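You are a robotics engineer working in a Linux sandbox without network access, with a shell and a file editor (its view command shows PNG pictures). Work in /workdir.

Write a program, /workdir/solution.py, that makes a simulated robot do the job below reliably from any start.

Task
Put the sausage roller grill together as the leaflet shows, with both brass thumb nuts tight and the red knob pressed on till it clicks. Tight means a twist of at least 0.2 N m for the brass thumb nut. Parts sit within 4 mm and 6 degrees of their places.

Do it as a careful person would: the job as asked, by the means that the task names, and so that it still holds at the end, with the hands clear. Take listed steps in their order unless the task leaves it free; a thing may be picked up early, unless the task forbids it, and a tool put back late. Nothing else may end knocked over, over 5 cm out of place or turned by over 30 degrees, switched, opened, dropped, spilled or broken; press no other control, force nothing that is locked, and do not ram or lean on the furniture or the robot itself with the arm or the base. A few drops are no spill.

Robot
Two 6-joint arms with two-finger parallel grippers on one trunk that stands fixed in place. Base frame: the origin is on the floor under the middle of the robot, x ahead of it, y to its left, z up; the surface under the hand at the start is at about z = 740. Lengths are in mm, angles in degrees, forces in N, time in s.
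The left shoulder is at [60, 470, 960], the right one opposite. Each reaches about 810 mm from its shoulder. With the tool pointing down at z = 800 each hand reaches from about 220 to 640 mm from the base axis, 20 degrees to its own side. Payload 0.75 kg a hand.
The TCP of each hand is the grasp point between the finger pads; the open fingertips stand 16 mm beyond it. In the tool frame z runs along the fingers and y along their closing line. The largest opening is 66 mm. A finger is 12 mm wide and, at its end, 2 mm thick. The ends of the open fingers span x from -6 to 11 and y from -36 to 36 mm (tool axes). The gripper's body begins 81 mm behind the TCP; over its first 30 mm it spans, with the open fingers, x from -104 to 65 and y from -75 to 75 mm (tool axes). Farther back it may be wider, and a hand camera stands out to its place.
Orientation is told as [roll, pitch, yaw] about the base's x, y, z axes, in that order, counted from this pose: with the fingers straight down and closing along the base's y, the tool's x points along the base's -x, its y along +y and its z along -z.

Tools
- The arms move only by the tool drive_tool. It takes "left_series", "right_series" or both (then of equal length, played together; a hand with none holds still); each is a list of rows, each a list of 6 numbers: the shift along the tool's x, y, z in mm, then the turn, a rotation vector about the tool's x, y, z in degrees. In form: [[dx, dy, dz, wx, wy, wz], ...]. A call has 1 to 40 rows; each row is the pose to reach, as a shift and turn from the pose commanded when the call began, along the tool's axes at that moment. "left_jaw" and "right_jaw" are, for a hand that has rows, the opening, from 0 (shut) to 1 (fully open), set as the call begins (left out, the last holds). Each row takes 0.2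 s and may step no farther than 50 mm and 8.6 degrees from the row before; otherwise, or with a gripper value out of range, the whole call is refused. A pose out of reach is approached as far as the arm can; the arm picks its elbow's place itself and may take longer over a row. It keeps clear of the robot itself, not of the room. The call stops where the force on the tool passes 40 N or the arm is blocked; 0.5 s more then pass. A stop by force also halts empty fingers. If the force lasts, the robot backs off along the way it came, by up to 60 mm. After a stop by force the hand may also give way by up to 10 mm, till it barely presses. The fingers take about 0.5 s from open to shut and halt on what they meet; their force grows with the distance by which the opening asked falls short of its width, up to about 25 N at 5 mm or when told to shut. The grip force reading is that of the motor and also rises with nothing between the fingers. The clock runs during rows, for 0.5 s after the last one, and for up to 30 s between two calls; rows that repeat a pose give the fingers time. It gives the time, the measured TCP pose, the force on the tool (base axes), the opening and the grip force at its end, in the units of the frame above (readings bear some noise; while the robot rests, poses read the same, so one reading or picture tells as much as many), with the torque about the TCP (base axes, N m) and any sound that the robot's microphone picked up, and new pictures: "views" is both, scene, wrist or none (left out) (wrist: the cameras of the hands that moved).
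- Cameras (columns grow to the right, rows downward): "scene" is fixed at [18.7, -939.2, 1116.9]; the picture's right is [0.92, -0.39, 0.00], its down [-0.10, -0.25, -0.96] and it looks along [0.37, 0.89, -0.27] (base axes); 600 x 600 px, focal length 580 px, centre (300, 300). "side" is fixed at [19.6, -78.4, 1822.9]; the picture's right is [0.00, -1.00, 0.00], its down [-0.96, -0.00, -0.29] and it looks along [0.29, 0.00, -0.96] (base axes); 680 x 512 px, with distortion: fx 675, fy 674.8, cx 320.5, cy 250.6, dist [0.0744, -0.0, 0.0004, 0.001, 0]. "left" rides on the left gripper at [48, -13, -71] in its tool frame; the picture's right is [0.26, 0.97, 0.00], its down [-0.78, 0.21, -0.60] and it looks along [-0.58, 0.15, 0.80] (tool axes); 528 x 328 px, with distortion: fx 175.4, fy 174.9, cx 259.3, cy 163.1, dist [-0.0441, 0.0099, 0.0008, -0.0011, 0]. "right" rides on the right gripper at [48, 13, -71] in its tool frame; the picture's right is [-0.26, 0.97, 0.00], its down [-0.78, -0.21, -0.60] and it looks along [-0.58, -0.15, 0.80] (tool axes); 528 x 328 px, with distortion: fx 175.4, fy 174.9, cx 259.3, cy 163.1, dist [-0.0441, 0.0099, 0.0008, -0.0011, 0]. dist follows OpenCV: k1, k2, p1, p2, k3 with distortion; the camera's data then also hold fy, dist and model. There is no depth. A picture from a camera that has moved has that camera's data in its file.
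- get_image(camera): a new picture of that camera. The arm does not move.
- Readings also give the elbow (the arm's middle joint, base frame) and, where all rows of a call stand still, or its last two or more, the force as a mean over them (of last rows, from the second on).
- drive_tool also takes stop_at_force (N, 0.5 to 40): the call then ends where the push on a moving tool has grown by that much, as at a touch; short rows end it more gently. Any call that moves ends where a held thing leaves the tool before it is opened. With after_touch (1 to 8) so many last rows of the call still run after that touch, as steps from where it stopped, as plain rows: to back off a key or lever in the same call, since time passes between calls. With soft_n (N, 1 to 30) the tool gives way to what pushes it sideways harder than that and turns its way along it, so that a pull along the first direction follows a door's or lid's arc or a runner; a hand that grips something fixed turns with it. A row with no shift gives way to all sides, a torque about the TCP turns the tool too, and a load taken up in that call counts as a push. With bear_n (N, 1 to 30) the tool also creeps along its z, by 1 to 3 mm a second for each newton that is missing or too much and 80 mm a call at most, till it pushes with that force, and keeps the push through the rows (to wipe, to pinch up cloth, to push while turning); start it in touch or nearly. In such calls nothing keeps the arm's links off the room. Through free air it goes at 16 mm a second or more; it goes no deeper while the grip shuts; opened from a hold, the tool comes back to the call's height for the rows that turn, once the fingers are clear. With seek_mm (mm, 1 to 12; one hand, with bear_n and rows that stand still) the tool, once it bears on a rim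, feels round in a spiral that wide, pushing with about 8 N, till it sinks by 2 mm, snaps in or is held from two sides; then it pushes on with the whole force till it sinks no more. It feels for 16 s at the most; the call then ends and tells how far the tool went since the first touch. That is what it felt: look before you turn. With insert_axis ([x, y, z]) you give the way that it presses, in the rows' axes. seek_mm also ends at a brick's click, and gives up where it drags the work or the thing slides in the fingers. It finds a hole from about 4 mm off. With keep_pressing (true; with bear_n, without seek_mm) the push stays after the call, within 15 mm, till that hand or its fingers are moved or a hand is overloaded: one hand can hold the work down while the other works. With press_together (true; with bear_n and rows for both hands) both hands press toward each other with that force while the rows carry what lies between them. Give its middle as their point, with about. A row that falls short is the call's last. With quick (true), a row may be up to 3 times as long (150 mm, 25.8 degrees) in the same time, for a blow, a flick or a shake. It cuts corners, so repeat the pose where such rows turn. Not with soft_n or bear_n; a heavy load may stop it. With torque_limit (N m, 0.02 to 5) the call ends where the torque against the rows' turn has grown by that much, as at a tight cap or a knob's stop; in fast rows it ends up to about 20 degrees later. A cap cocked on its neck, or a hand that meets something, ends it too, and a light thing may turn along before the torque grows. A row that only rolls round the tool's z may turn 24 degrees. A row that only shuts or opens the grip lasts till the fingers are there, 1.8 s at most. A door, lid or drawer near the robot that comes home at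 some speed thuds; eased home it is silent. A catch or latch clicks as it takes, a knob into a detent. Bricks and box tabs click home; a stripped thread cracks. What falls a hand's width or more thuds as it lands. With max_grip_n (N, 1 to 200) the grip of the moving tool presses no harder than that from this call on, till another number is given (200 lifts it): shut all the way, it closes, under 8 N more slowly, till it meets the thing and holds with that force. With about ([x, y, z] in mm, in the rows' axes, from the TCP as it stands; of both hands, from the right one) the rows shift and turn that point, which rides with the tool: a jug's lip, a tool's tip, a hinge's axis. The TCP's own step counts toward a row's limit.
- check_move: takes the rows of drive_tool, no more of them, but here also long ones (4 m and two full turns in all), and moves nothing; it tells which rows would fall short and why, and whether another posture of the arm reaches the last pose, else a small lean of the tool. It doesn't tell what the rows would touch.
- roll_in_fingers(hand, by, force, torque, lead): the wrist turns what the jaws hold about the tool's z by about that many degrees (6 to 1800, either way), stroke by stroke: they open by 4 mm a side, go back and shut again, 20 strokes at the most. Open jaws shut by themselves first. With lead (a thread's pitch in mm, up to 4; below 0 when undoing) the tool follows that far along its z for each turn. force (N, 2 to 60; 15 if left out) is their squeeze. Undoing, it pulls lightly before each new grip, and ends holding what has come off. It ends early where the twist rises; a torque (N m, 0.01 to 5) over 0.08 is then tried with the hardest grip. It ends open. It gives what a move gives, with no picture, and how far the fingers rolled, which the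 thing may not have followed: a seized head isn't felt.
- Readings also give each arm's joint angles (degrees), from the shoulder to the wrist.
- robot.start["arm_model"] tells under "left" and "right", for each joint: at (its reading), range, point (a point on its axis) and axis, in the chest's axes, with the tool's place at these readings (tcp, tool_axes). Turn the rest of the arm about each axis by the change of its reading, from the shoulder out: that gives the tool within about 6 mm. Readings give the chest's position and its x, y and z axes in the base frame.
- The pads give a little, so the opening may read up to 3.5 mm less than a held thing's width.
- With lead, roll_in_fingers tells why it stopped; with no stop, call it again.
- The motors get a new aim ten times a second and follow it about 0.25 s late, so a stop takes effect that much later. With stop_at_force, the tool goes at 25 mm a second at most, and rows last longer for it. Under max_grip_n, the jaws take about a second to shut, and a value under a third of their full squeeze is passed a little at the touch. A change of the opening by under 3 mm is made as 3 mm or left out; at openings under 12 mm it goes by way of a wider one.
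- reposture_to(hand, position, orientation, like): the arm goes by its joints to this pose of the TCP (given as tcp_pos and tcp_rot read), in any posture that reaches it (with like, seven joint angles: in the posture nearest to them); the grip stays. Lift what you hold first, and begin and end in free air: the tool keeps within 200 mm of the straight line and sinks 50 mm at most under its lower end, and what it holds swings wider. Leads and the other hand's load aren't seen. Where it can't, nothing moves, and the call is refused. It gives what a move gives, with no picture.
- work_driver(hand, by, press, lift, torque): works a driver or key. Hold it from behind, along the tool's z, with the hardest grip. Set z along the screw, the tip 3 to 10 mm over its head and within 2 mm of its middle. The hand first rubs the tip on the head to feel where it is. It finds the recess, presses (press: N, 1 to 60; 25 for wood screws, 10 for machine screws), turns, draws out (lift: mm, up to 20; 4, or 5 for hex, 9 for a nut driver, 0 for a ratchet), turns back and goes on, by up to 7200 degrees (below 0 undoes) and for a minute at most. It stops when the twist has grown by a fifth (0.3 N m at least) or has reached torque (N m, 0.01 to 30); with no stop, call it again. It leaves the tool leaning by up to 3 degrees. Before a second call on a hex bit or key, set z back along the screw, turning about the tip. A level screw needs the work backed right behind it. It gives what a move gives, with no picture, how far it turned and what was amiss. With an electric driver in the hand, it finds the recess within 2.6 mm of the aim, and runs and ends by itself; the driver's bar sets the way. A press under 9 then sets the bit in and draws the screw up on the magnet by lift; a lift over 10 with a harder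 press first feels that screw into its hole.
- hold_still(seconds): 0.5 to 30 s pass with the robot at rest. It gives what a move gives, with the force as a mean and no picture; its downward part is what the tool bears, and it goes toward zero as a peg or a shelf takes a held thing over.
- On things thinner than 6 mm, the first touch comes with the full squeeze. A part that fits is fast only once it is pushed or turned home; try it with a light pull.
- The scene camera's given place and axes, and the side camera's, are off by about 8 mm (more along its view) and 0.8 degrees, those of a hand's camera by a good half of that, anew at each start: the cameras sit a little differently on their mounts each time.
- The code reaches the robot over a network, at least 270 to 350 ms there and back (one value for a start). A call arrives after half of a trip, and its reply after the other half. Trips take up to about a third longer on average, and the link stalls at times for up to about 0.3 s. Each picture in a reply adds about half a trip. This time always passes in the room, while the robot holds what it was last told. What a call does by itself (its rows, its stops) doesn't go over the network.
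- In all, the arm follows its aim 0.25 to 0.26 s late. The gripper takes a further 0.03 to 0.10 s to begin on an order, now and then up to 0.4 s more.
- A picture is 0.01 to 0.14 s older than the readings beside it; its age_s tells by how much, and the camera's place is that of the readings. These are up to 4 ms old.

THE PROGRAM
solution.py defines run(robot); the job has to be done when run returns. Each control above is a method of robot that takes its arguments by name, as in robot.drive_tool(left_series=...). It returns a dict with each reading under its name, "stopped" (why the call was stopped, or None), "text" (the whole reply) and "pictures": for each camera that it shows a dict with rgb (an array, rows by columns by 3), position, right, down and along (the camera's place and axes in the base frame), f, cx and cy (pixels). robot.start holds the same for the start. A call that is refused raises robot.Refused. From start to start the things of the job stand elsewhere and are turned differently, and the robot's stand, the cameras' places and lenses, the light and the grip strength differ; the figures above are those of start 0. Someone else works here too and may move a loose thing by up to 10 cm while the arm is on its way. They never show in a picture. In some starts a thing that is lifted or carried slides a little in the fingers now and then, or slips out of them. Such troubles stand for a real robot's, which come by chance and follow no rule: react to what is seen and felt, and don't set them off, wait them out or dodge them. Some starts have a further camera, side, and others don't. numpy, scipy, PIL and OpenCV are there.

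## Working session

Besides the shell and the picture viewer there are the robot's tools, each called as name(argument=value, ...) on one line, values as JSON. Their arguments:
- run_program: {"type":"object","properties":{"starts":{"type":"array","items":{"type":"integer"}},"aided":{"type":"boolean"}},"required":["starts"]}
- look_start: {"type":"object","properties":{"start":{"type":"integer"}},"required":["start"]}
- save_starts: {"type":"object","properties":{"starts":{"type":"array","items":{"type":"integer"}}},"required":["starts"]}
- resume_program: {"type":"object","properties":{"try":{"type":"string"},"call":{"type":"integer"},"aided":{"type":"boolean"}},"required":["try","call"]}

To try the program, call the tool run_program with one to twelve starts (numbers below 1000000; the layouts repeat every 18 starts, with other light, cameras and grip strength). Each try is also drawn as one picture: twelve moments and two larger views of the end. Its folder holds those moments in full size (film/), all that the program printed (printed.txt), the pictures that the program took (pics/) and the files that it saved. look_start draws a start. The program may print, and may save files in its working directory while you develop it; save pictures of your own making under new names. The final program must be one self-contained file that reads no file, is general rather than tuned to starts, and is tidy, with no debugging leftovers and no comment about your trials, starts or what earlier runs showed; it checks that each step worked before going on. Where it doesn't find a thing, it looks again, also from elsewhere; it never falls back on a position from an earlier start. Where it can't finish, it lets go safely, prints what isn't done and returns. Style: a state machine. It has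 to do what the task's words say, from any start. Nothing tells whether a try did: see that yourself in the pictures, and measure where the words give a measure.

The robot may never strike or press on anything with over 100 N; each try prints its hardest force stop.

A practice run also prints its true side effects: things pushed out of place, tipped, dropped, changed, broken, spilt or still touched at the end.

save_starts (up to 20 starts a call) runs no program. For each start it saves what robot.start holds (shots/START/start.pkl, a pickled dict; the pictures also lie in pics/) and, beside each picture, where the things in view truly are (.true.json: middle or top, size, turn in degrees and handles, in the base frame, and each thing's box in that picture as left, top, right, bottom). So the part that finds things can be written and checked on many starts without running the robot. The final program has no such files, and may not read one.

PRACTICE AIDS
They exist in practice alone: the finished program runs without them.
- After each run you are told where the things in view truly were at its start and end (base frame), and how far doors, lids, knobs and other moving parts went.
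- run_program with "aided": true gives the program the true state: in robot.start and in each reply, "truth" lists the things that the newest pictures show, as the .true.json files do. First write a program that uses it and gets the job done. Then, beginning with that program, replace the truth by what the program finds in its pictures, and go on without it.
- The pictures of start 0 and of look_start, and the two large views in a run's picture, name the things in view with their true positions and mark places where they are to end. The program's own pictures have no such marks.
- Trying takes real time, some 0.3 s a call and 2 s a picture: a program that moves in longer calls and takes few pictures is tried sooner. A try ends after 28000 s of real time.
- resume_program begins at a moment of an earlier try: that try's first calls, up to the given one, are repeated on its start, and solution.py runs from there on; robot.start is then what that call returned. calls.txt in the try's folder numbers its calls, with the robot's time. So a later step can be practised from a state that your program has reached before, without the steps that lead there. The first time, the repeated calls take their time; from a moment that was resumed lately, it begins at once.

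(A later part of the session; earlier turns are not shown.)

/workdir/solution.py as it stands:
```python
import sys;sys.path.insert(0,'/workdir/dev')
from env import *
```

run_program(starts=[3607,5401,5584,5765,5948,6129,6313,6495,6677,6840,7030,7216])

```text
start 3607: the program ran to its end; ended at 1254 s after 524 calls; force stops 0; side effects: none; picture: runs/042_start3607/film.png
truly, at the start (base frame, mm): roller grill body middle [520.0, -61.0, 818.0], turned -90.0 degrees; grease pan middle [548.0, -295.0, 762.0], turned -90.0 degrees; steel roller middle [395.0, 215.0, 774.0], turned -90.0 degrees; steel roller middle [453.0, 215.0, 774.0], turned -90.0 degrees; steel roller middle [511.0, 215.0, 774.0], turned -90.0 degrees; steel roller middle [569.0, 215.0, 774.0], turned -90.0 degrees; steel roller middle [627.0, 215.0, 774.0], turned -90.0 degrees; black keeper bar middle [550.0, -412.0, 757.0], turned -90.0 degrees; black keeper bar middle [560.0, -458.0, 757.0], turned -100.0 degrees; brass thumb nut middle [384.0, -515.0, 754.0], turned -1.0 degrees; brass thumb nut middle [400.0, -335.0, 760.0], turned -63.0 degrees; red heat knob middle [412.0, -413.0, 763.0], turned 171.0 degrees; blue prep board middle [510.0, -60.0, 746.0], turned -90.0 degrees; roller cradle middle [510.0, 215.0, 764.0], turned -90.0 degrees
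truly, at the end (base frame, mm): roller grill body middle [520.0, -61.0, 818.0], turned -90.0 degrees; grease pan middle [507.0, -29.0, 808.0], turned -90.0 degrees; steel roller middle [487.0, -28.0, 836.0], turned 90.0 degrees; steel roller middle [520.0, -28.0, 836.0], turned -90.0 degrees; steel roller middle [553.0, -27.0, 836.0], turned -90.0 degrees; steel roller middle [586.0, -27.0, 836.0], turned -90.0 degrees; steel roller middle [454.0, -28.0, 836.0], turned -90.0 degrees; black keeper bar middle [519.0, -113.0, 865.0], turned -90.0 degrees; black keeper bar middle [520.0, 56.0, 865.0], turned 90.0 degrees; brass thumb nut middle [430.0, 57.0, 879.0], turned 173.0 degrees; brass thumb nut middle [430.0, -113.0, 879.0], turned -65.0 degrees; red heat knob middle [475.0, -155.0, 826.0], turned -98.0 degrees; roller cradle middle [511.0, 215.0, 764.0], turned -90.0 degrees
Trouble in fetch: the pan has been moved
Done: the pan
Done: roller 1
Done: roller 2
Done: roller 3
Done: roller 4
Done: roller 5
Done: bar 1
Done: bar 2
Done: nut 1
Done: nut 2
Done: the knob
The grill is put together.

start 5401: the program ran to its end; ended at 1130 s after 500 calls; force stops 0; side effects: none; picture: runs/042_start5401/film.png
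truly, at the start (base frame, mm): roller grill body middle [520.0, -61.0, 818.0], turned -90.0 degrees; grease pan middle [548.0, -295.0, 762.0], turned -90.0 degrees; steel roller middle [395.0, 215.0, 774.0], turned -90.0 degrees; steel roller middle [453.0, 215.0, 774.0], turned -90.0 degrees; steel roller middle [511.0, 215.0, 774.0], turned -90.0 degrees; steel roller middle [569.0, 215.0, 774.0], turned -90.0 degrees; steel roller middle [627.0, 215.0, 774.0], turned -90.0 degrees; black keeper bar middle [550.0, -412.0, 757.0], turned -90.0 degrees; black keeper bar middle [550.0, -462.0, 757.0], turned -90.0 degrees; brass thumb nut middle [362.0, -126.0, 760.0], turned 179.0 degrees; brass thumb nut middle [366.0, -383.0, 760.0], turned -99.0 degrees; red heat knob middle [370.0, -442.0, 763.0], turned -14.0 degrees; blue prep board middle [510.0, -60.0, 746.0], turned -90.0 degrees; roller cradle middle [510.0, 215.0, 764.0], turned -90.0 degrees
truly, at the end (base frame, mm): roller grill body middle [520.0, -60.0, 818.0], turned -90.0 degrees; grease pan middle [507.0, -27.0, 808.0], turned -90.0 degrees; steel roller middle [487.0, -28.0, 836.0], turned -90.0 degrees; steel roller middle [520.0, -28.0, 836.0], turned -90.0 degrees; steel roller middle [552.0, -28.0, 836.0], turned -90.0 degrees; steel roller middle [586.0, -27.0, 836.0], turned -90.0 degrees; steel roller middle [453.0, -26.0, 836.0], turned -90.0 degrees; black keeper bar middle [519.0, -112.0, 865.0], turned -90.0 degrees; black keeper bar middle [521.0, 56.0, 865.0], turned 90.0 degrees; brass thumb nut middle [430.0, -113.0, 879.0], turned 145.0 degrees; brass thumb nut middle [430.0, 57.0, 879.0], turned -66.0 degrees; red heat knob middle [475.0, -155.0, 826.0], turned 85.0 degrees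; roller cradle middle [511.0, 215.0, 764.0], turned -90.0 degrees
Done: the pan
Done: roller 1
Done: roller 2
Done: roller 3
Done: roller 4
Done: roller 5
Done: bar 1
Done: bar 2
Done: nut 1
Done: nut 2
Done: the knob
The grill is put together.

start 5584: the program ran to its end; ended at 1266 s after 593 calls; force stops 0; side effects: none; picture: runs/042_start5584/film.png
truly, at the start (base frame, mm): roller grill body middle [461.0, -111.0, 818.0], turned -90.0 degrees; grease pan middle [489.0, -346.0, 762.0], turned -90.0 degrees; steel roller middle [337.0, 165.0, 774.0], turned -90.0 degrees; steel roller middle [395.0, 165.0, 774.0], turned -90.0 degrees; steel roller middle [453.0, 164.0, 774.0], turned -90.0 degrees; steel roller middle [511.0, 164.0, 774.0], turned -90.0 degrees; steel roller middle [569.0, 164.0, 774.0], turned -90.0 degrees; black keeper bar middle [599.0, -468.0, 757.0], turned -94.0 degrees; black keeper bar middle [490.0, -513.0, 757.0], turned -90.0 degrees; brass thumb nut middle [308.0, -251.0, 760.0], turned -76.0 degrees; brass thumb nut middle [352.0, -363.0, 760.0], turned 82.0 degrees; red heat knob middle [338.0, -499.0, 763.0], turned -147.0 degrees; blue prep board middle [451.0, -111.0, 746.0], turned -90.0 degrees; roller cradle middle [452.0, 164.0, 764.0], turned -90.0 degrees; roller grill leaflet middle [762.0, -36.0, 873.0], turned -83.0 degrees
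truly, at the end (base frame, mm): roller grill body middle [461.0, -111.0, 818.0], turned -90.0 degrees; grease pan middle [448.0, -77.0, 808.0], turned -90.0 degrees; steel roller middle [429.0, -79.0, 836.0], turned -90.0 degrees; steel roller middle [462.0, -77.0, 836.0], turned -90.0 degrees; steel roller middle [495.0, -80.0, 836.0], turned -90.0 degrees; steel roller middle [528.0, -77.0, 836.0], turned -90.0 degrees; steel roller middle [395.0, -77.0, 836.0], turned -90.0 degrees; black keeper bar middle [460.0, -163.0, 865.0], turned -90.0 degrees; black keeper bar middle [462.0, 8.0, 865.0], turned 90.0 degrees; brass thumb nut middle [371.0, -163.0, 879.0], turned -67.0 degrees; brass thumb nut middle [372.0, 7.0, 879.0], turned 27.0 degrees; red heat knob middle [416.0, -205.0, 826.0], turned -37.0 degrees; roller cradle middle [451.0, 165.0, 764.0], turned -90.0 degrees; blue prep board middle [451.0, -111.0, 746.0], turned -90.0 degrees
Done: the pan
Done: roller 1
Done: roller 2
Done: roller 3
Done: roller 4
Done: roller 5
Done: bar 1
Trouble in fetch: the bar has been moved
Done: bar 2
Done: nut 1
Done: nut 2
Done: the knob
The grill is put together.

start 5765: the program ran to its end; ended at 1033 s after 459 calls; force stops 0; side effects: none; picture: runs/042_start5765/film.png
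truly, at the start (base frame, mm): roller grill body middle [420.0, -61.0, 818.0], turned -90.0 degrees; grease pan middle [448.0, -295.0, 762.0], turned -90.0 degrees; steel roller middle [295.0, 215.0, 774.0], turned -90.0 degrees; steel roller middle [353.0, 215.0, 774.0], turned -90.0 degrees; steel roller middle [411.0, 215.0, 774.0], turned -90.0 degrees; steel roller middle [469.0, 215.0, 774.0], turned -90.0 degrees; steel roller middle [527.0, 215.0, 774.0], turned -90.0 degrees; black keeper bar middle [450.0, -412.0, 757.0], turned -90.0 degrees; black keeper bar middle [450.0, -462.0, 757.0], turned -90.0 degrees; brass thumb nut middle [270.0, -159.0, 760.0], turned -76.0 degrees; brass thumb nut middle [292.0, -320.0, 760.0], turned -90.0 degrees; red heat knob middle [312.0, -415.0, 763.0], turned -120.0 degrees; blue prep board middle [410.0, -60.0, 746.0], turned -90.0 degrees; roller cradle middle [410.0, 215.0, 764.0], turned -90.0 degrees; roller grill leaflet middle [698.0, -105.0, 873.0], turned -92.0 degrees
truly, at the end (base frame, mm): roller grill body middle [420.0, -60.0, 818.0], turned -90.0 degrees; grease pan middle [406.0, -27.0, 808.0], turned -90.0 degrees; steel roller middle [387.0, -29.0, 836.0], turned -90.0 degrees; steel roller middle [421.0, -27.0, 836.0], turned -90.0 degrees; steel roller middle [453.0, -28.0, 836.0], turned -90.0 degrees; steel roller middle [486.0, -28.0, 836.0], turned -90.0 degrees; steel roller middle [354.0, -28.0, 836.0], turned -90.0 degrees; black keeper bar middle [419.0, -113.0, 865.0], turned -90.0 degrees; black keeper bar middle [420.0, 58.0, 865.0], turned 90.0 degrees; brass thumb nut middle [330.0, -113.0, 879.0], turned -52.0 degrees; brass thumb nut middle [330.0, 57.0, 879.0], turned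 -19.0 degrees; red heat knob middle [375.0, -155.0, 826.0], turned -32.0 degrees; roller cradle middle [409.0, 215.0, 764.0], turned -90.0 degrees
Done: the pan
Done: roller 1
Done: roller 2
Done: roller 3
Done: roller 4
Done: roller 5
Done: bar 1
Done: bar 2
Done: nut 1
Done: nut 2
Done: the knob
The grill is put together.

start 5948: the program ran to its end; ended at 1153 s after 475 calls; force stops 0; side effects: none; picture: runs/042_start5948/film.png
truly, at the start (base frame, mm): roller grill body middle [468.0, -99.0, 818.0], turned -90.0 degrees; grease pan middle [497.0, -333.0, 762.0], turned -90.0 degrees; steel roller middle [341.0, 176.0, 774.0], turned -90.0 degrees; steel roller middle [399.0, 176.0, 774.0], turned -90.0 degrees; steel roller middle [457.0, 176.0, 774.0], turned -90.0 degrees; steel roller middle [515.0, 177.0, 774.0], turned -90.0 degrees; steel roller middle [573.0, 177.0, 774.0], turned -90.0 degrees; black keeper bar middle [500.0, -450.0, 757.0], turned -90.0 degrees; black keeper bar middle [500.0, -500.0, 757.0], turned -90.0 degrees; brass thumb nut middle [305.0, -124.0, 760.0], turned -12.0 degrees; brass thumb nut middle [349.0, -380.0, 760.0], turned 51.0 degrees; red heat knob middle [325.0, -507.0, 763.0], turned 36.0 degrees; blue prep board middle [458.0, -99.0, 746.0], turned -90.0 degrees; roller cradle middle [457.0, 176.0, 764.0], turned -90.0 degrees
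truly, at the end (base frame, mm): roller grill body middle [468.0, -99.0, 818.0], turned -90.0 degrees; grease pan middle [454.0, -67.0, 808.0], turned -90.0 degrees; steel roller middle [436.0, -66.0, 836.0], turned 90.0 degrees; steel roller middle [468.0, -65.0, 836.0], turned -90.0 degrees; steel roller middle [500.0, -65.0, 836.0], turned -90.0 degrees; steel roller middle [534.0, -68.0, 836.0], turned -90.0 degrees; steel roller middle [401.0, -65.0, 836.0], turned -90.0 degrees; black keeper bar middle [469.0, -151.0, 865.0], turned -90.0 degrees; black keeper bar middle [468.0, 18.0, 865.0], turned 91.0 degrees; brass thumb nut middle [378.0, -152.0, 879.0], turned -18.0 degrees; brass thumb nut middle [378.0, 18.0, 879.0], turned 2.0 degrees; red heat knob middle [424.0, -194.0, 826.0], turned 145.0 degrees; roller cradle middle [457.0, 177.0, 764.0], turned -90.0 degrees
Done: the pan
Done: roller 1
Done: roller 2
Done: roller 3
Done: roller 4
Done: roller 5
Done: bar 1
Done: bar 2
Done: nut 1
Done: nut 2
Done: the knob
The grill is put together.

start 6129: the program ran to its end; ended at 1248 s after 563 calls; force stops 0; side effects: none; picture: runs/042_start6129/film.png
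truly, at the start (base frame, mm): roller grill body middle [520.0, -11.0, 818.0], turned -90.0 degrees; grease pan middle [548.0, -245.0, 762.0], turned -90.0 degrees; steel roller middle [395.0, 265.0, 774.0], turned -90.0 degrees; steel roller middle [453.0, 265.0, 774.0], turned -90.0 degrees; steel roller middle [511.0, 265.0, 774.0], turned -90.0 degrees; steel roller middle [569.0, 265.0, 774.0], turned -90.0 degrees; steel roller middle [627.0, 265.0, 774.0], turned -90.0 degrees; black keeper bar middle [550.0, -362.0, 757.0], turned -90.0 degrees; black keeper bar middle [550.0, -412.0, 757.0], turned -90.0 degrees; brass thumb nut middle [377.0, -103.0, 760.0], turned -84.0 degrees; brass thumb nut middle [374.0, -342.0, 760.0], turned -152.0 degrees; red heat knob middle [407.0, -406.0, 763.0], turned -86.0 degrees; blue prep board middle [510.0, -10.0, 746.0], turned -90.0 degrees; roller cradle middle [510.0, 265.0, 764.0], turned -90.0 degrees
truly, at the end (base frame, mm): roller grill body middle [520.0, -11.0, 818.0], turned -90.0 degrees; grease pan middle [507.0, 22.0, 808.0], turned -90.0 degrees; steel roller middle [488.0, 23.0, 836.0], turned -90.0 degrees; steel roller middle [521.0, 23.0, 836.0], turned -90.0 degrees; steel roller middle [554.0, 21.0, 836.0], turned -90.0 degrees; steel roller middle [587.0, 21.0, 836.0], turned -90.0 degrees; steel roller middle [454.0, 21.0, 836.0], turned -90.0 degrees; black keeper bar middle [521.0, -62.0, 865.0], turned -90.0 degrees; black keeper bar middle [521.0, 106.0, 865.0], turned 90.0 degrees; brass thumb nut middle [430.0, -63.0, 879.0], turned -55.0 degrees; brass thumb nut middle [430.0, 107.0, 879.0], turned 44.0 degrees; red heat knob middle [475.0, -105.0, 826.0], turned -6.0 degrees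; roller cradle middle [509.0, 265.0, 764.0], turned -90.0 degrees
Done: the pan
Done: roller 1
Done: roller 2
Done: roller 3
Done: roller 4
Done: roller 5
Done: bar 1
Done: bar 2
Done: nut 1
Trouble in fetch: the nut has been moved
Done: nut 2
Done: the knob
The grill is put together.

start 6313: the program ran to its end; ended at 1090 s after 481 calls; force stops 0; side effects: none; picture: runs/042_start6313/film.png
truly, at the start (base frame, mm): roller grill body middle [452.0, -92.0, 818.0], turned -91.0 degrees; grease pan middle [476.0, -327.0, 762.0], turned -91.0 degrees; steel roller middle [332.0, 186.0, 774.0], turned -91.0 degrees; steel roller middle [390.0, 185.0, 774.0], turned -91.0 degrees; steel roller middle [448.0, 183.0, 774.0], turned -91.0 degrees; steel roller middle [506.0, 182.0, 774.0], turned -91.0 degrees; steel roller middle [564.0, 181.0, 774.0], turned -91.0 degrees; black keeper bar middle [573.0, -451.0, 757.0], turned 84.0 degrees; black keeper bar middle [475.0, -494.0, 757.0], turned -91.0 degrees; brass thumb nut middle [299.0, -56.0, 760.0], turned 137.0 degrees; brass thumb nut middle [403.0, -443.0, 760.0], turned -102.0 degrees; red heat knob middle [333.0, -473.0, 763.0], turned -53.0 degrees; roller cradle middle [448.0, 183.0, 764.0], turned -91.0 degrees; blue prep board middle [442.0, -91.0, 746.0], turned -91.0 degrees
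truly, at the end (base frame, mm): roller grill body middle [452.0, -92.0, 818.0], turned -91.0 degrees; grease pan middle [439.0, -60.0, 808.0], turned -92.0 degrees; steel roller middle [421.0, -58.0, 836.0], turned -91.0 degrees; steel roller middle [453.0, -59.0, 836.0], turned -91.0 degrees; steel roller middle [486.0, -60.0, 836.0], turned -91.0 degrees; steel roller middle [520.0, -60.0, 836.0], turned -91.0 degrees; steel roller middle [386.0, -57.0, 836.0], turned -91.0 degrees; black keeper bar middle [450.0, -144.0, 865.0], turned 89.0 degrees; black keeper bar middle [455.0, 26.0, 865.0], turned 89.0 degrees; brass thumb nut middle [361.0, -143.0, 879.0], turned 150.0 degrees; brass thumb nut middle [365.0, 27.0, 879.0], turned 91.0 degrees; red heat knob middle [405.0, -186.0, 826.0], turned 46.0 degrees; roller cradle middle [447.0, 184.0, 764.0], turned -91.0 degrees
Done: the pan
Done: roller 1
Done: roller 2
Done: roller 3
Done: roller 4
Done: roller 5
Done: bar 1
Done: bar 2
Done: nut 1
Done: nut 2
Done: the knob
The grill is put together.

start 6495: the program ran to its end; ended at 1219 s after 556 calls; force stops 0; side effects: none; picture: runs/042_start6495/film.png
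truly, at the start (base frame, mm): roller grill body middle [470.0, -111.0, 818.0], turned -90.0 degrees; grease pan middle [498.0, -345.0, 762.0], turned -90.0 degrees; steel roller middle [345.0, 165.0, 774.0], turned -90.0 degrees; steel roller middle [403.0, 165.0, 774.0], turned -90.0 degrees; steel roller middle [461.0, 165.0, 774.0], turned -90.0 degrees; steel roller middle [519.0, 165.0, 774.0], turned -90.0 degrees; steel roller middle [577.0, 165.0, 774.0], turned -90.0 degrees; black keeper bar middle [500.0, -462.0, 757.0], turned -90.0 degrees; black keeper bar middle [500.0, -512.0, 757.0], turned -90.0 degrees; brass thumb nut middle [306.0, -206.0, 760.0], turned -54.0 degrees; brass thumb nut middle [339.0, -498.0, 760.0], turned -157.0 degrees; red heat knob middle [320.0, -426.0, 763.0], turned -163.0 degrees; roller cradle middle [460.0, 165.0, 764.0], turned -90.0 degrees; blue prep board middle [460.0, -110.0, 746.0], turned -90.0 degrees
truly, at the end (base frame, mm): roller grill body middle [470.0, -111.0, 818.0], turned -90.0 degrees; grease pan middle [456.0, -78.0, 808.0], turned -90.0 degrees; steel roller middle [438.0, -79.0, 836.0], turned -90.0 degrees; steel roller middle [470.0, -77.0, 836.0], turned -90.0 degrees; steel roller middle [504.0, -77.0, 836.0], turned -90.0 degrees; steel roller middle [537.0, -77.0, 836.0], turned -90.0 degrees; steel roller middle [403.0, -77.0, 836.0], turned -90.0 degrees; black keeper bar middle [470.0, -163.0, 865.0], turned -90.0 degrees; black keeper bar middle [471.0, 8.0, 865.0], turned 90.0 degrees; brass thumb nut middle [380.0, -163.0, 879.0], turned -106.0 degrees; brass thumb nut middle [380.0, 7.0, 879.0], turned -42.0 degrees; red heat knob middle [425.0, -205.0, 826.0], turned -73.0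 degrees; roller cradle middle [460.0, 165.0, 764.0], turned -90.0 degrees; blue prep board middle [460.0, -110.0, 746.0], turned -90.0 degrees
Done: the pan
Done: roller 1
Done: roller 2
Done: roller 3
Done: roller 4
Done: roller 5
Done: bar 1
Done: bar 2
Done: nut 1
Done: nut 2
Done: the knob
The grill is put together.

start 6677: the program ran to its end; ended at 1173 s after 504 calls; force stops 0; side effects: none; picture: runs/042_start6677/film.png
truly, at the start (base frame, mm): roller grill body middle [457.0, 62.0, 818.0], turned -91.0 degrees; grease pan middle [483.0, -173.0, 762.0], turned -91.0 degrees; steel roller middle [335.0, 339.0, 774.0], turned -91.0 degrees; steel roller middle [393.0, 339.0, 774.0], turned -91.0 degrees; steel roller middle [451.0, 338.0, 774.0], turned -91.0 degrees; steel roller middle [509.0, 337.0, 774.0], turned -91.0 degrees; steel roller middle [567.0, 336.0, 774.0], turned -91.0 degrees; black keeper bar middle [507.0, -289.0, 757.0], turned 91.0 degrees; black keeper bar middle [482.0, -340.0, 757.0], turned -91.0 degrees; brass thumb nut middle [311.0, -13.0, 760.0], turned -92.0 degrees; brass thumb nut middle [338.0, -283.0, 760.0], turned 130.0 degrees; red heat knob middle [335.0, -344.0, 763.0], turned -62.0 degrees; roller cradle middle [451.0, 338.0, 764.0], turned -91.0 degrees; blue prep board middle [447.0, 63.0, 746.0], turned -91.0 degrees
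truly, at the end (base frame, mm): roller grill body middle [457.0, 62.0, 818.0], turned -91.0 degrees; grease pan middle [445.0, 94.0, 808.0], turned -91.0 degrees; steel roller middle [425.0, 95.0, 836.0], turned -91.0 degrees; steel roller middle [458.0, 95.0, 836.0], turned -91.0 degrees; steel roller middle [491.0, 94.0, 836.0], turned -91.0 degrees; steel roller middle [524.0, 93.0, 836.0], turned 89.0 degrees; steel roller middle [392.0, 96.0, 836.0], turned -91.0 degrees; black keeper bar middle [458.0, 10.0, 865.0], turned 89.0 degrees; black keeper bar middle [460.0, 179.0, 865.0], turned 89.0 degrees; brass thumb nut middle [367.0, 11.0, 879.0], turned -157.0 degrees; brass thumb nut middle [369.0, 181.0, 879.0], turned 24.0 degrees; red heat knob middle [411.0, -32.0, 826.0], turned -62.0 degrees; roller cradle middle [452.0, 338.0, 764.0], turned -91.0 degrees
Done: the pan
Done: roller 1
Done: roller 2
Done: roller 3
Done: roller 4
Done: roller 5
Done: bar 1
Done: bar 2
Done: nut 1
Done: nut 2
Done: the knob
The grill is put together.

start 6840: the program ran to its end; ended at 1441 s after 701 calls; force stops 0; side effects: none; picture: runs/042_start6840/film.png
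truly, at the start (base frame, mm): roller grill body middle [412.0, -67.0, 818.0], turned 167.0 degrees; grease pan middle [448.0, -295.0, 762.0], turned -90.0 degrees; steel roller middle [295.0, 215.0, 774.0], turned -90.0 degrees; steel roller middle [353.0, 215.0, 774.0], turned -90.0 degrees; steel roller middle [411.0, 215.0, 774.0], turned -90.0 degrees; steel roller middle [469.0, 215.0, 774.0], turned -90.0 degrees; steel roller middle [527.0, 215.0, 774.0], turned -90.0 degrees; black keeper bar middle [450.0, -412.0, 757.0], turned -90.0 degrees; black keeper bar middle [450.0, -462.0, 757.0], turned -90.0 degrees; brass thumb nut middle [266.0, -227.0, 760.0], turned -48.0 degrees; brass thumb nut middle [272.0, -346.0, 760.0], turned 149.0 degrees; red heat knob middle [293.0, -439.0, 763.0], turned -131.0 degrees; blue prep board middle [410.0, -60.0, 746.0], turned -90.0 degrees; roller cradle middle [410.0, 215.0, 764.0], turned -90.0 degrees; roller grill leaflet middle [692.0, -14.0, 873.0], turned -88.0 degrees
truly, at the end (base frame, mm): roller grill body middle [412.0, -67.0, 818.0], turned 167.0 degrees; grease pan middle [448.0, -62.0, 808.0], turned 167.0 degrees; steel roller middle [430.0, -138.0, 836.0], turned 167.0 degrees; steel roller middle [436.0, -106.0, 836.0], turned 167.0 degrees; steel roller middle [452.0, -41.0, 836.0], turned -13.0 degrees; steel roller middle [460.0, -9.0, 836.0], turned 167.0 degrees; steel roller middle [443.0, -74.0, 836.0], turned 167.0 degrees; black keeper bar middle [361.0, -56.0, 865.0], turned -13.0 degrees; black keeper bar middle [526.0, -92.0, 865.0], turned 167.0 degrees; brass thumb nut middle [381.0, 32.0, 879.0], turned -129.0 degrees; brass thumb nut middle [547.0, -5.0, 879.0], turned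 42.0 degrees; red heat knob middle [330.0, -2.0, 826.0], turned -139.0 degrees; roller cradle middle [411.0, 215.0, 764.0], turned -90.0 degrees
Done: the pan
Done: roller 1
Done: roller 2
Done: roller 3
Done: roller 4
Done: roller 5
Done: bar 1
Done: bar 2
Done: nut 1
Done: nut 2
Done: the knob
The grill is put together.

start 7030: the program ran to its end; ended at 1963 s after 1013 calls; force stops 0; side effects: none; picture: runs/042_start7030/film.png
truly, at the start (base frame, mm): roller grill body middle [533.0, -95.0, 818.0], turned 80.0 degrees; grease pan middle [549.0, -346.0, 762.0], turned -90.0 degrees; steel roller middle [392.0, 163.0, 774.0], turned -90.0 degrees; steel roller middle [450.0, 163.0, 774.0], turned -90.0 degrees; steel roller middle [508.0, 164.0, 774.0], turned -90.0 degrees; steel roller middle [566.0, 164.0, 774.0], turned -90.0 degrees; steel roller middle [624.0, 165.0, 774.0], turned -90.0 degrees; black keeper bar middle [552.0, -463.0, 757.0], turned -90.0 degrees; black keeper bar middle [553.0, -513.0, 757.0], turned -90.0 degrees; brass thumb nut middle [381.0, 9.0, 760.0], turned 5.0 degrees; brass thumb nut middle [405.0, -506.0, 760.0], turned -64.0 degrees; red heat knob middle [390.0, -377.0, 763.0], turned 43.0 degrees; roller cradle middle [507.0, 164.0, 764.0], turned -90.0 degrees; blue prep board middle [509.0, -111.0, 746.0], turned -90.0 degrees
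truly, at the end (base frame, mm): roller grill body middle [534.0, -96.0, 818.0], turned 80.0 degrees; grease pan middle [541.0, -129.0, 808.0], turned 80.0 degrees; steel roller middle [495.0, -123.0, 836.0], turned 80.0 degrees; steel roller middle [527.0, -129.0, 836.0], turned -100.0 degrees; steel roller middle [560.0, -132.0, 836.0], turned -100.0 degrees; steel roller middle [593.0, -140.0, 836.0], turned -100.0 degrees; steel roller middle [463.0, -115.0, 836.0], turned 79.0 degrees; black keeper bar middle [542.0, -44.0, 865.0], turned -100.0 degrees; black keeper bar middle [513.0, -210.0, 865.0], turned -100.0 degrees; brass thumb nut middle [631.0, -60.0, 879.0], turned -53.0 degrees; brass thumb nut middle [601.0, -227.0, 879.0], turned -55.0 degrees; red heat knob middle [595.0, -11.0, 826.0], turned 54.0 degrees; roller cradle middle [510.0, 164.0, 764.0], turned -90.0 degrees
Done: the pan
Trouble in fetch: stopped in row 3 (left hand): the held thing left the tool; the commanded pose is now the measured one
Done: roller 1
Done: roller 2
Done: roller 3
Done: roller 4
Done: roller 5
Done: bar 1
Done: bar 2
Done: nut 1
Done: nut 2
Done: the knob
The grill is put together.

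start 7216: the program ran to its end; ended at 1342 s after 628 calls; force stops 0; side effects: none; picture: runs/042_start7216/film.png
truly, at the start (base frame, mm): roller grill body middle [534.0, -161.0, 818.0], turned -93.0 degrees; grease pan middle [548.0, -395.0, 762.0], turned -90.0 degrees; steel roller middle [395.0, 115.0, 774.0], turned -90.0 degrees; steel roller middle [453.0, 115.0, 774.0], turned -90.0 degrees; steel roller middle [511.0, 115.0, 774.0], turned -90.0 degrees; steel roller middle [569.0, 115.0, 774.0], turned -90.0 degrees; steel roller middle [627.0, 115.0, 774.0], turned -90.0 degrees; black keeper bar middle [550.0, -512.0, 757.0], turned -90.0 degrees; black keeper bar middle [550.0, -562.0, 757.0], turned -90.0 degrees; brass thumb nut middle [341.0, -169.0, 752.0], turned -151.0 degrees; brass thumb nut middle [376.0, -427.0, 760.0], turned -146.0 degrees; red heat knob middle [365.0, -501.0, 763.0], turned 44.0 degrees; roller cradle middle [510.0, 115.0, 764.0], turned -90.0 degrees; blue prep board middle [510.0, -160.0, 746.0], turned -90.0 degrees
truly, at the end (base frame, mm): roller grill body middle [534.0, -161.0, 818.0], turned -93.0 degrees; grease pan middle [522.0, -127.0, 808.0], turned -94.0 degrees; steel roller middle [471.0, -126.0, 836.0], turned -93.0 degrees; steel roller middle [504.0, -127.0, 836.0], turned -93.0 degrees; steel roller middle [537.0, -127.0, 836.0], turned -93.0 degrees; steel roller middle [569.0, -129.0, 836.0], turned -93.0 degrees; steel roller middle [602.0, -132.0, 836.0], turned -93.0 degrees; black keeper bar middle [531.0, -213.0, 865.0], turned -94.0 degrees; black keeper bar middle [542.0, -43.0, 865.0], turned 87.0 degrees; brass thumb nut middle [441.0, -208.0,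 879.0], turned -159.0 degrees; brass thumb nut middle [451.0, -38.0, 879.0], turned -68.0 degrees; red heat knob middle [484.0, -252.0, 826.0], turned 151.0 degrees; blue prep board middle [510.0, -160.0, 746.0], turned -90.0 degrees
Done: the pan
Done: roller 1
Done: roller 2
Done: roller 3
Done: roller 4
Done: roller 5
Done: bar 1
Done: bar 2
Done: nut 1
Done: nut 2
Done: the knob
The grill is put together.
```

```bash
cd /workdir && cat build.py && ls src && wc -l src/*
```

```text
"""concatenate src/*.py into solution.py without the development lines"""
import ast,glob,re,sys
src=''.join(open(f).read() for f in sorted(glob.glob('/workdir/src/[a-z]_*.py')))
out=[]
for line in src.split('\n'):
    if re.search(r'\blog\(|\bsave\(|\bONLY\b|last_edges|# DEV',line): continue
    out.append(line)
text='\n'.join(out)
ast.parse(text)
open(sys.argv[1] if len(sys.argv)>1 else '/workdir/solution.py','w').write(text)
print(len(out),'lines')
a_geometry.py
b_shapes.py
c_picture.py
d_parts.py
e_arm.py
f_world.py
g_cell.py
h_plan.py
i_handling.py
j_fitting.py
k_machine.py
   106 src/a_geometry.py
   129 src/b_shapes.py
   197 src/c_picture.py
   163 src/d_parts.py
   244 src/e_arm.py
   376 src/f_world.py
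   150 src/g_cell.py
   224 src/h_plan.py
   103 src/i_handling.py
   225 src/j_fitting.py
   187 src/k_machine.py
  2104 total
```

```bash
cd /workdir && python build.py && cp solution.py tmp/sol_043.py && python -m py_compile solution.py && wc solution.py && (python -m pyflakes solution.py 2>&1 | head -20); grep -n -i -E "print\(|open\(|import |trial|run [0-9]|start [0-9]|debug|TODO|DEV" solution.py | head -60
```

```text
2065 lines
  2064  13079 107817 solution.py
python3.13: No module named pyflakes
6:import collections
7:import functools
8:import itertools
9:import operator
10:import re
12:import cv2
13:import numpy as np
14:from scipy.spatial import ConvexHull
15:from scipy.spatial.transform import Rotation
969:    def keep_best(self, trials):
970:        """Runs some trials that give a merit or None, each from the same state, and keeps the best. Tells whether there was one."""
972:        for merit in trials:
1070:        def trial(shift):
1074:        self.keep_best(map(trial, itertools.product((-4, 0, 4), (-4, 0, 4), (-12, -6, 0, 6, 12))))
1090:        def trial(rank, slide):
1097:        trials = [(rank, 0 * X) for rank in range(len(doubt.steps))]
1100:            trials += [(1, along * axis) for axis in sides for along in range(-100, 101, 20) if along]
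1101:        return self.keep_best(itertools.starmap(trial, trials))
1168:        def trial(pose, doubt):
1175:        return self.keep_best(itertools.starmap(trial, guesses))
1930:                print(f"Trouble in {state.__name__}: {trouble}")
2000:        print(f"Done: {self.steps.pop(0).name}")
2060:        print("Not done: " + ", ".join(step.name for step in self.steps) if self.steps else "The grill is put together.")
```

```bash
cd /workdir && grep -n -E '\blog\(|\bsave\(|\bONLY\b|last_edges|# DEV' src/*.py | cut -c1-170
```

```text
src/e_arm.py:82:        if 'heard' in reply["text"]: log('HEARD', self.sounds[-1:])
src/e_arm.py:182:                log('stopped:', reply["stopped"])
src/e_arm.py:218:        log('    push', force.round(1), bend.round(1), 'q', (self.joints - start).round(1), self.force)
src/e_arm.py:221:        log('    let off', (self.joints - start).round(1), self.force)
src/e_arm.py:238:            log('      settle', difference(here, pose).round(1), self.force, 'blocked' * bool(blocked))
src/f_world.py:232:        self.last_edges = edges
src/f_world.py:242:        log('  fingers', arm.name, round(arm.agreement, 2))
src/f_world.py:260:            old = thing.local  # DEV
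src/f_world.py:263:            if not slide.any() or merit: log(f'      track {thing.kind} {rank} {norm(slide):.0f} {thing.agreement:.2f}/{thing.seen:.0f}', merit and rou
src/g_cell.py:71:        for t in self.world.known():  # DEV
src/g_cell.py:72:            if thing not in (t, t.holder) and t.seen > 25 and t.agreement < 0.33: log(f'      ODD {t.kind} {t.agreement:.2f}/{t.seen:.0f}')
src/g_cell.py:108:        log('    spotted', thing.kind, thing.middle.round(), f'{thing.agreement:.2f}/{thing.seen:.0f}')
src/g_cell.py:139:            log('  ends', middle.round(), around.round(), knob.pose[2, 2].round())
src/g_cell.py:150:                log('  located', thing.kind, thing.middle.round(), round(yaw_of(thing.pose)), round(angle_between(thing.pose[:3, 2], Z)), f'{thing.agree
src/i_handling.py:23:        log('  gripped', thing.kind, arm.opening, difference(tool, grip.pose).round(1))
src/j_fitting.py:51:                log('  aside', side, f'{self.body.agreement:.2f}/{self.body.seen:.0f}')
src/j_fitting.py:61:            log('  steer', self.misses(thing, place).round(1).tolist(), f'{self.body.agreement:.2f}/{self.body.seen:.0f}')
src/j_fitting.py:77:                log('  lowered', (self.misses(thing, place) - height * Z).round(1).tolist(), arm.force)
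src/j_fitting.py:93:            log('  down', self.misses(thing, place).round(1).tolist(), arm.force)
src/j_fitting.py:108:        log('poke', arm.name, angle_between(stance.grip.pose[:3, 2], -Z), stance.grip.pose[:3, 3])
src/j_fitting.py:122:        log('  pushed', free, way, (arm.pose - start)[:3, 3] @ ahead, arm.force)
src/j_fitting.py:124:        log('  pushed', free, way, pushed)
src/j_fitting.py:135:            log('  pressed', difference(reached, before).round(1), arm.sounds)
src/j_fitting.py:153:        log('strokes', arm.name, angle_between(grip.pose[:3, 2], -Z), first, last)
src/j_fitting.py:173:                log(f'    tighten {angle:.0f}', difference(arm.pose, tool(angle, height)).round(1), arm.force, arm.torque, round(twist, 2), arm.openi
src/j_fitting.py:184:            log(f'  stroke h {height:.1f} {nut.agreement:.2f} w {arm.opening} to {angle_now():.0f}', difference(arm.pose, tool(angle_now(), height))[
src/j_fitting.py:191:                log(f'    forced {angle_now():.0f}', difference(arm.pose, tool(angle_now(), height)).round(1), arm.force, arm.torque, arm.opening)
src/j_fitting.py:205:            log('  at', difference(arm.pose, tool(first, height)).round(1))
src/j_fitting.py:220:                log('  back', difference(arm.pose, tool(first, height + 4)).round(1))
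src/k_machine.py:39:            log('==', state.__name__, self.steps[:1] and self.step.name, self.left.reply['t'], 'call', self.left.robot.n)
src/k_machine.py:44:                log(f"TROUBLE in {state.__name__}: {trouble}")
src/k_machine.py:48:                save(self.left.robot, f'trouble{self.left.robot.n}', self)
src/k_machine.py:54:        if ONLY: self.steps = [s for s in self.steps if s.name in ONLY or s.kind in ONLY]
src/k_machine.py:60:        if self.steps: save(self.left.robot, self.step.name.replace(' ', ''), self)
src/k_machine.py:78:        log('plan', [(s.arm.name[0], round(angle_between((s.place @ s.grip.pose)[:3, 2], -Z)), s.grip.pose[:3, 3].round().tolist()) for s in plan if s
src/k_machine.py:93:        log('  released', seen, self.misses(thing, self.stance.place).round(1).tolist())
src/k_machine.py:96:            log('  confirmed', self.misses(thing, self.stance.place).round(1).tolist())
src/k_machine.py:99:        save(self.left.robot, self.step.name.replace(' ', '') + 'in', self)
src/k_machine.py:119:        log('  checked', (thing.local[:3, 3] - seat[:3, 3]).round(1))
src/k_machine.py:132:        log('  inspected', self.misses(pan, PAN_SEAT).round(1).tolist())
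```

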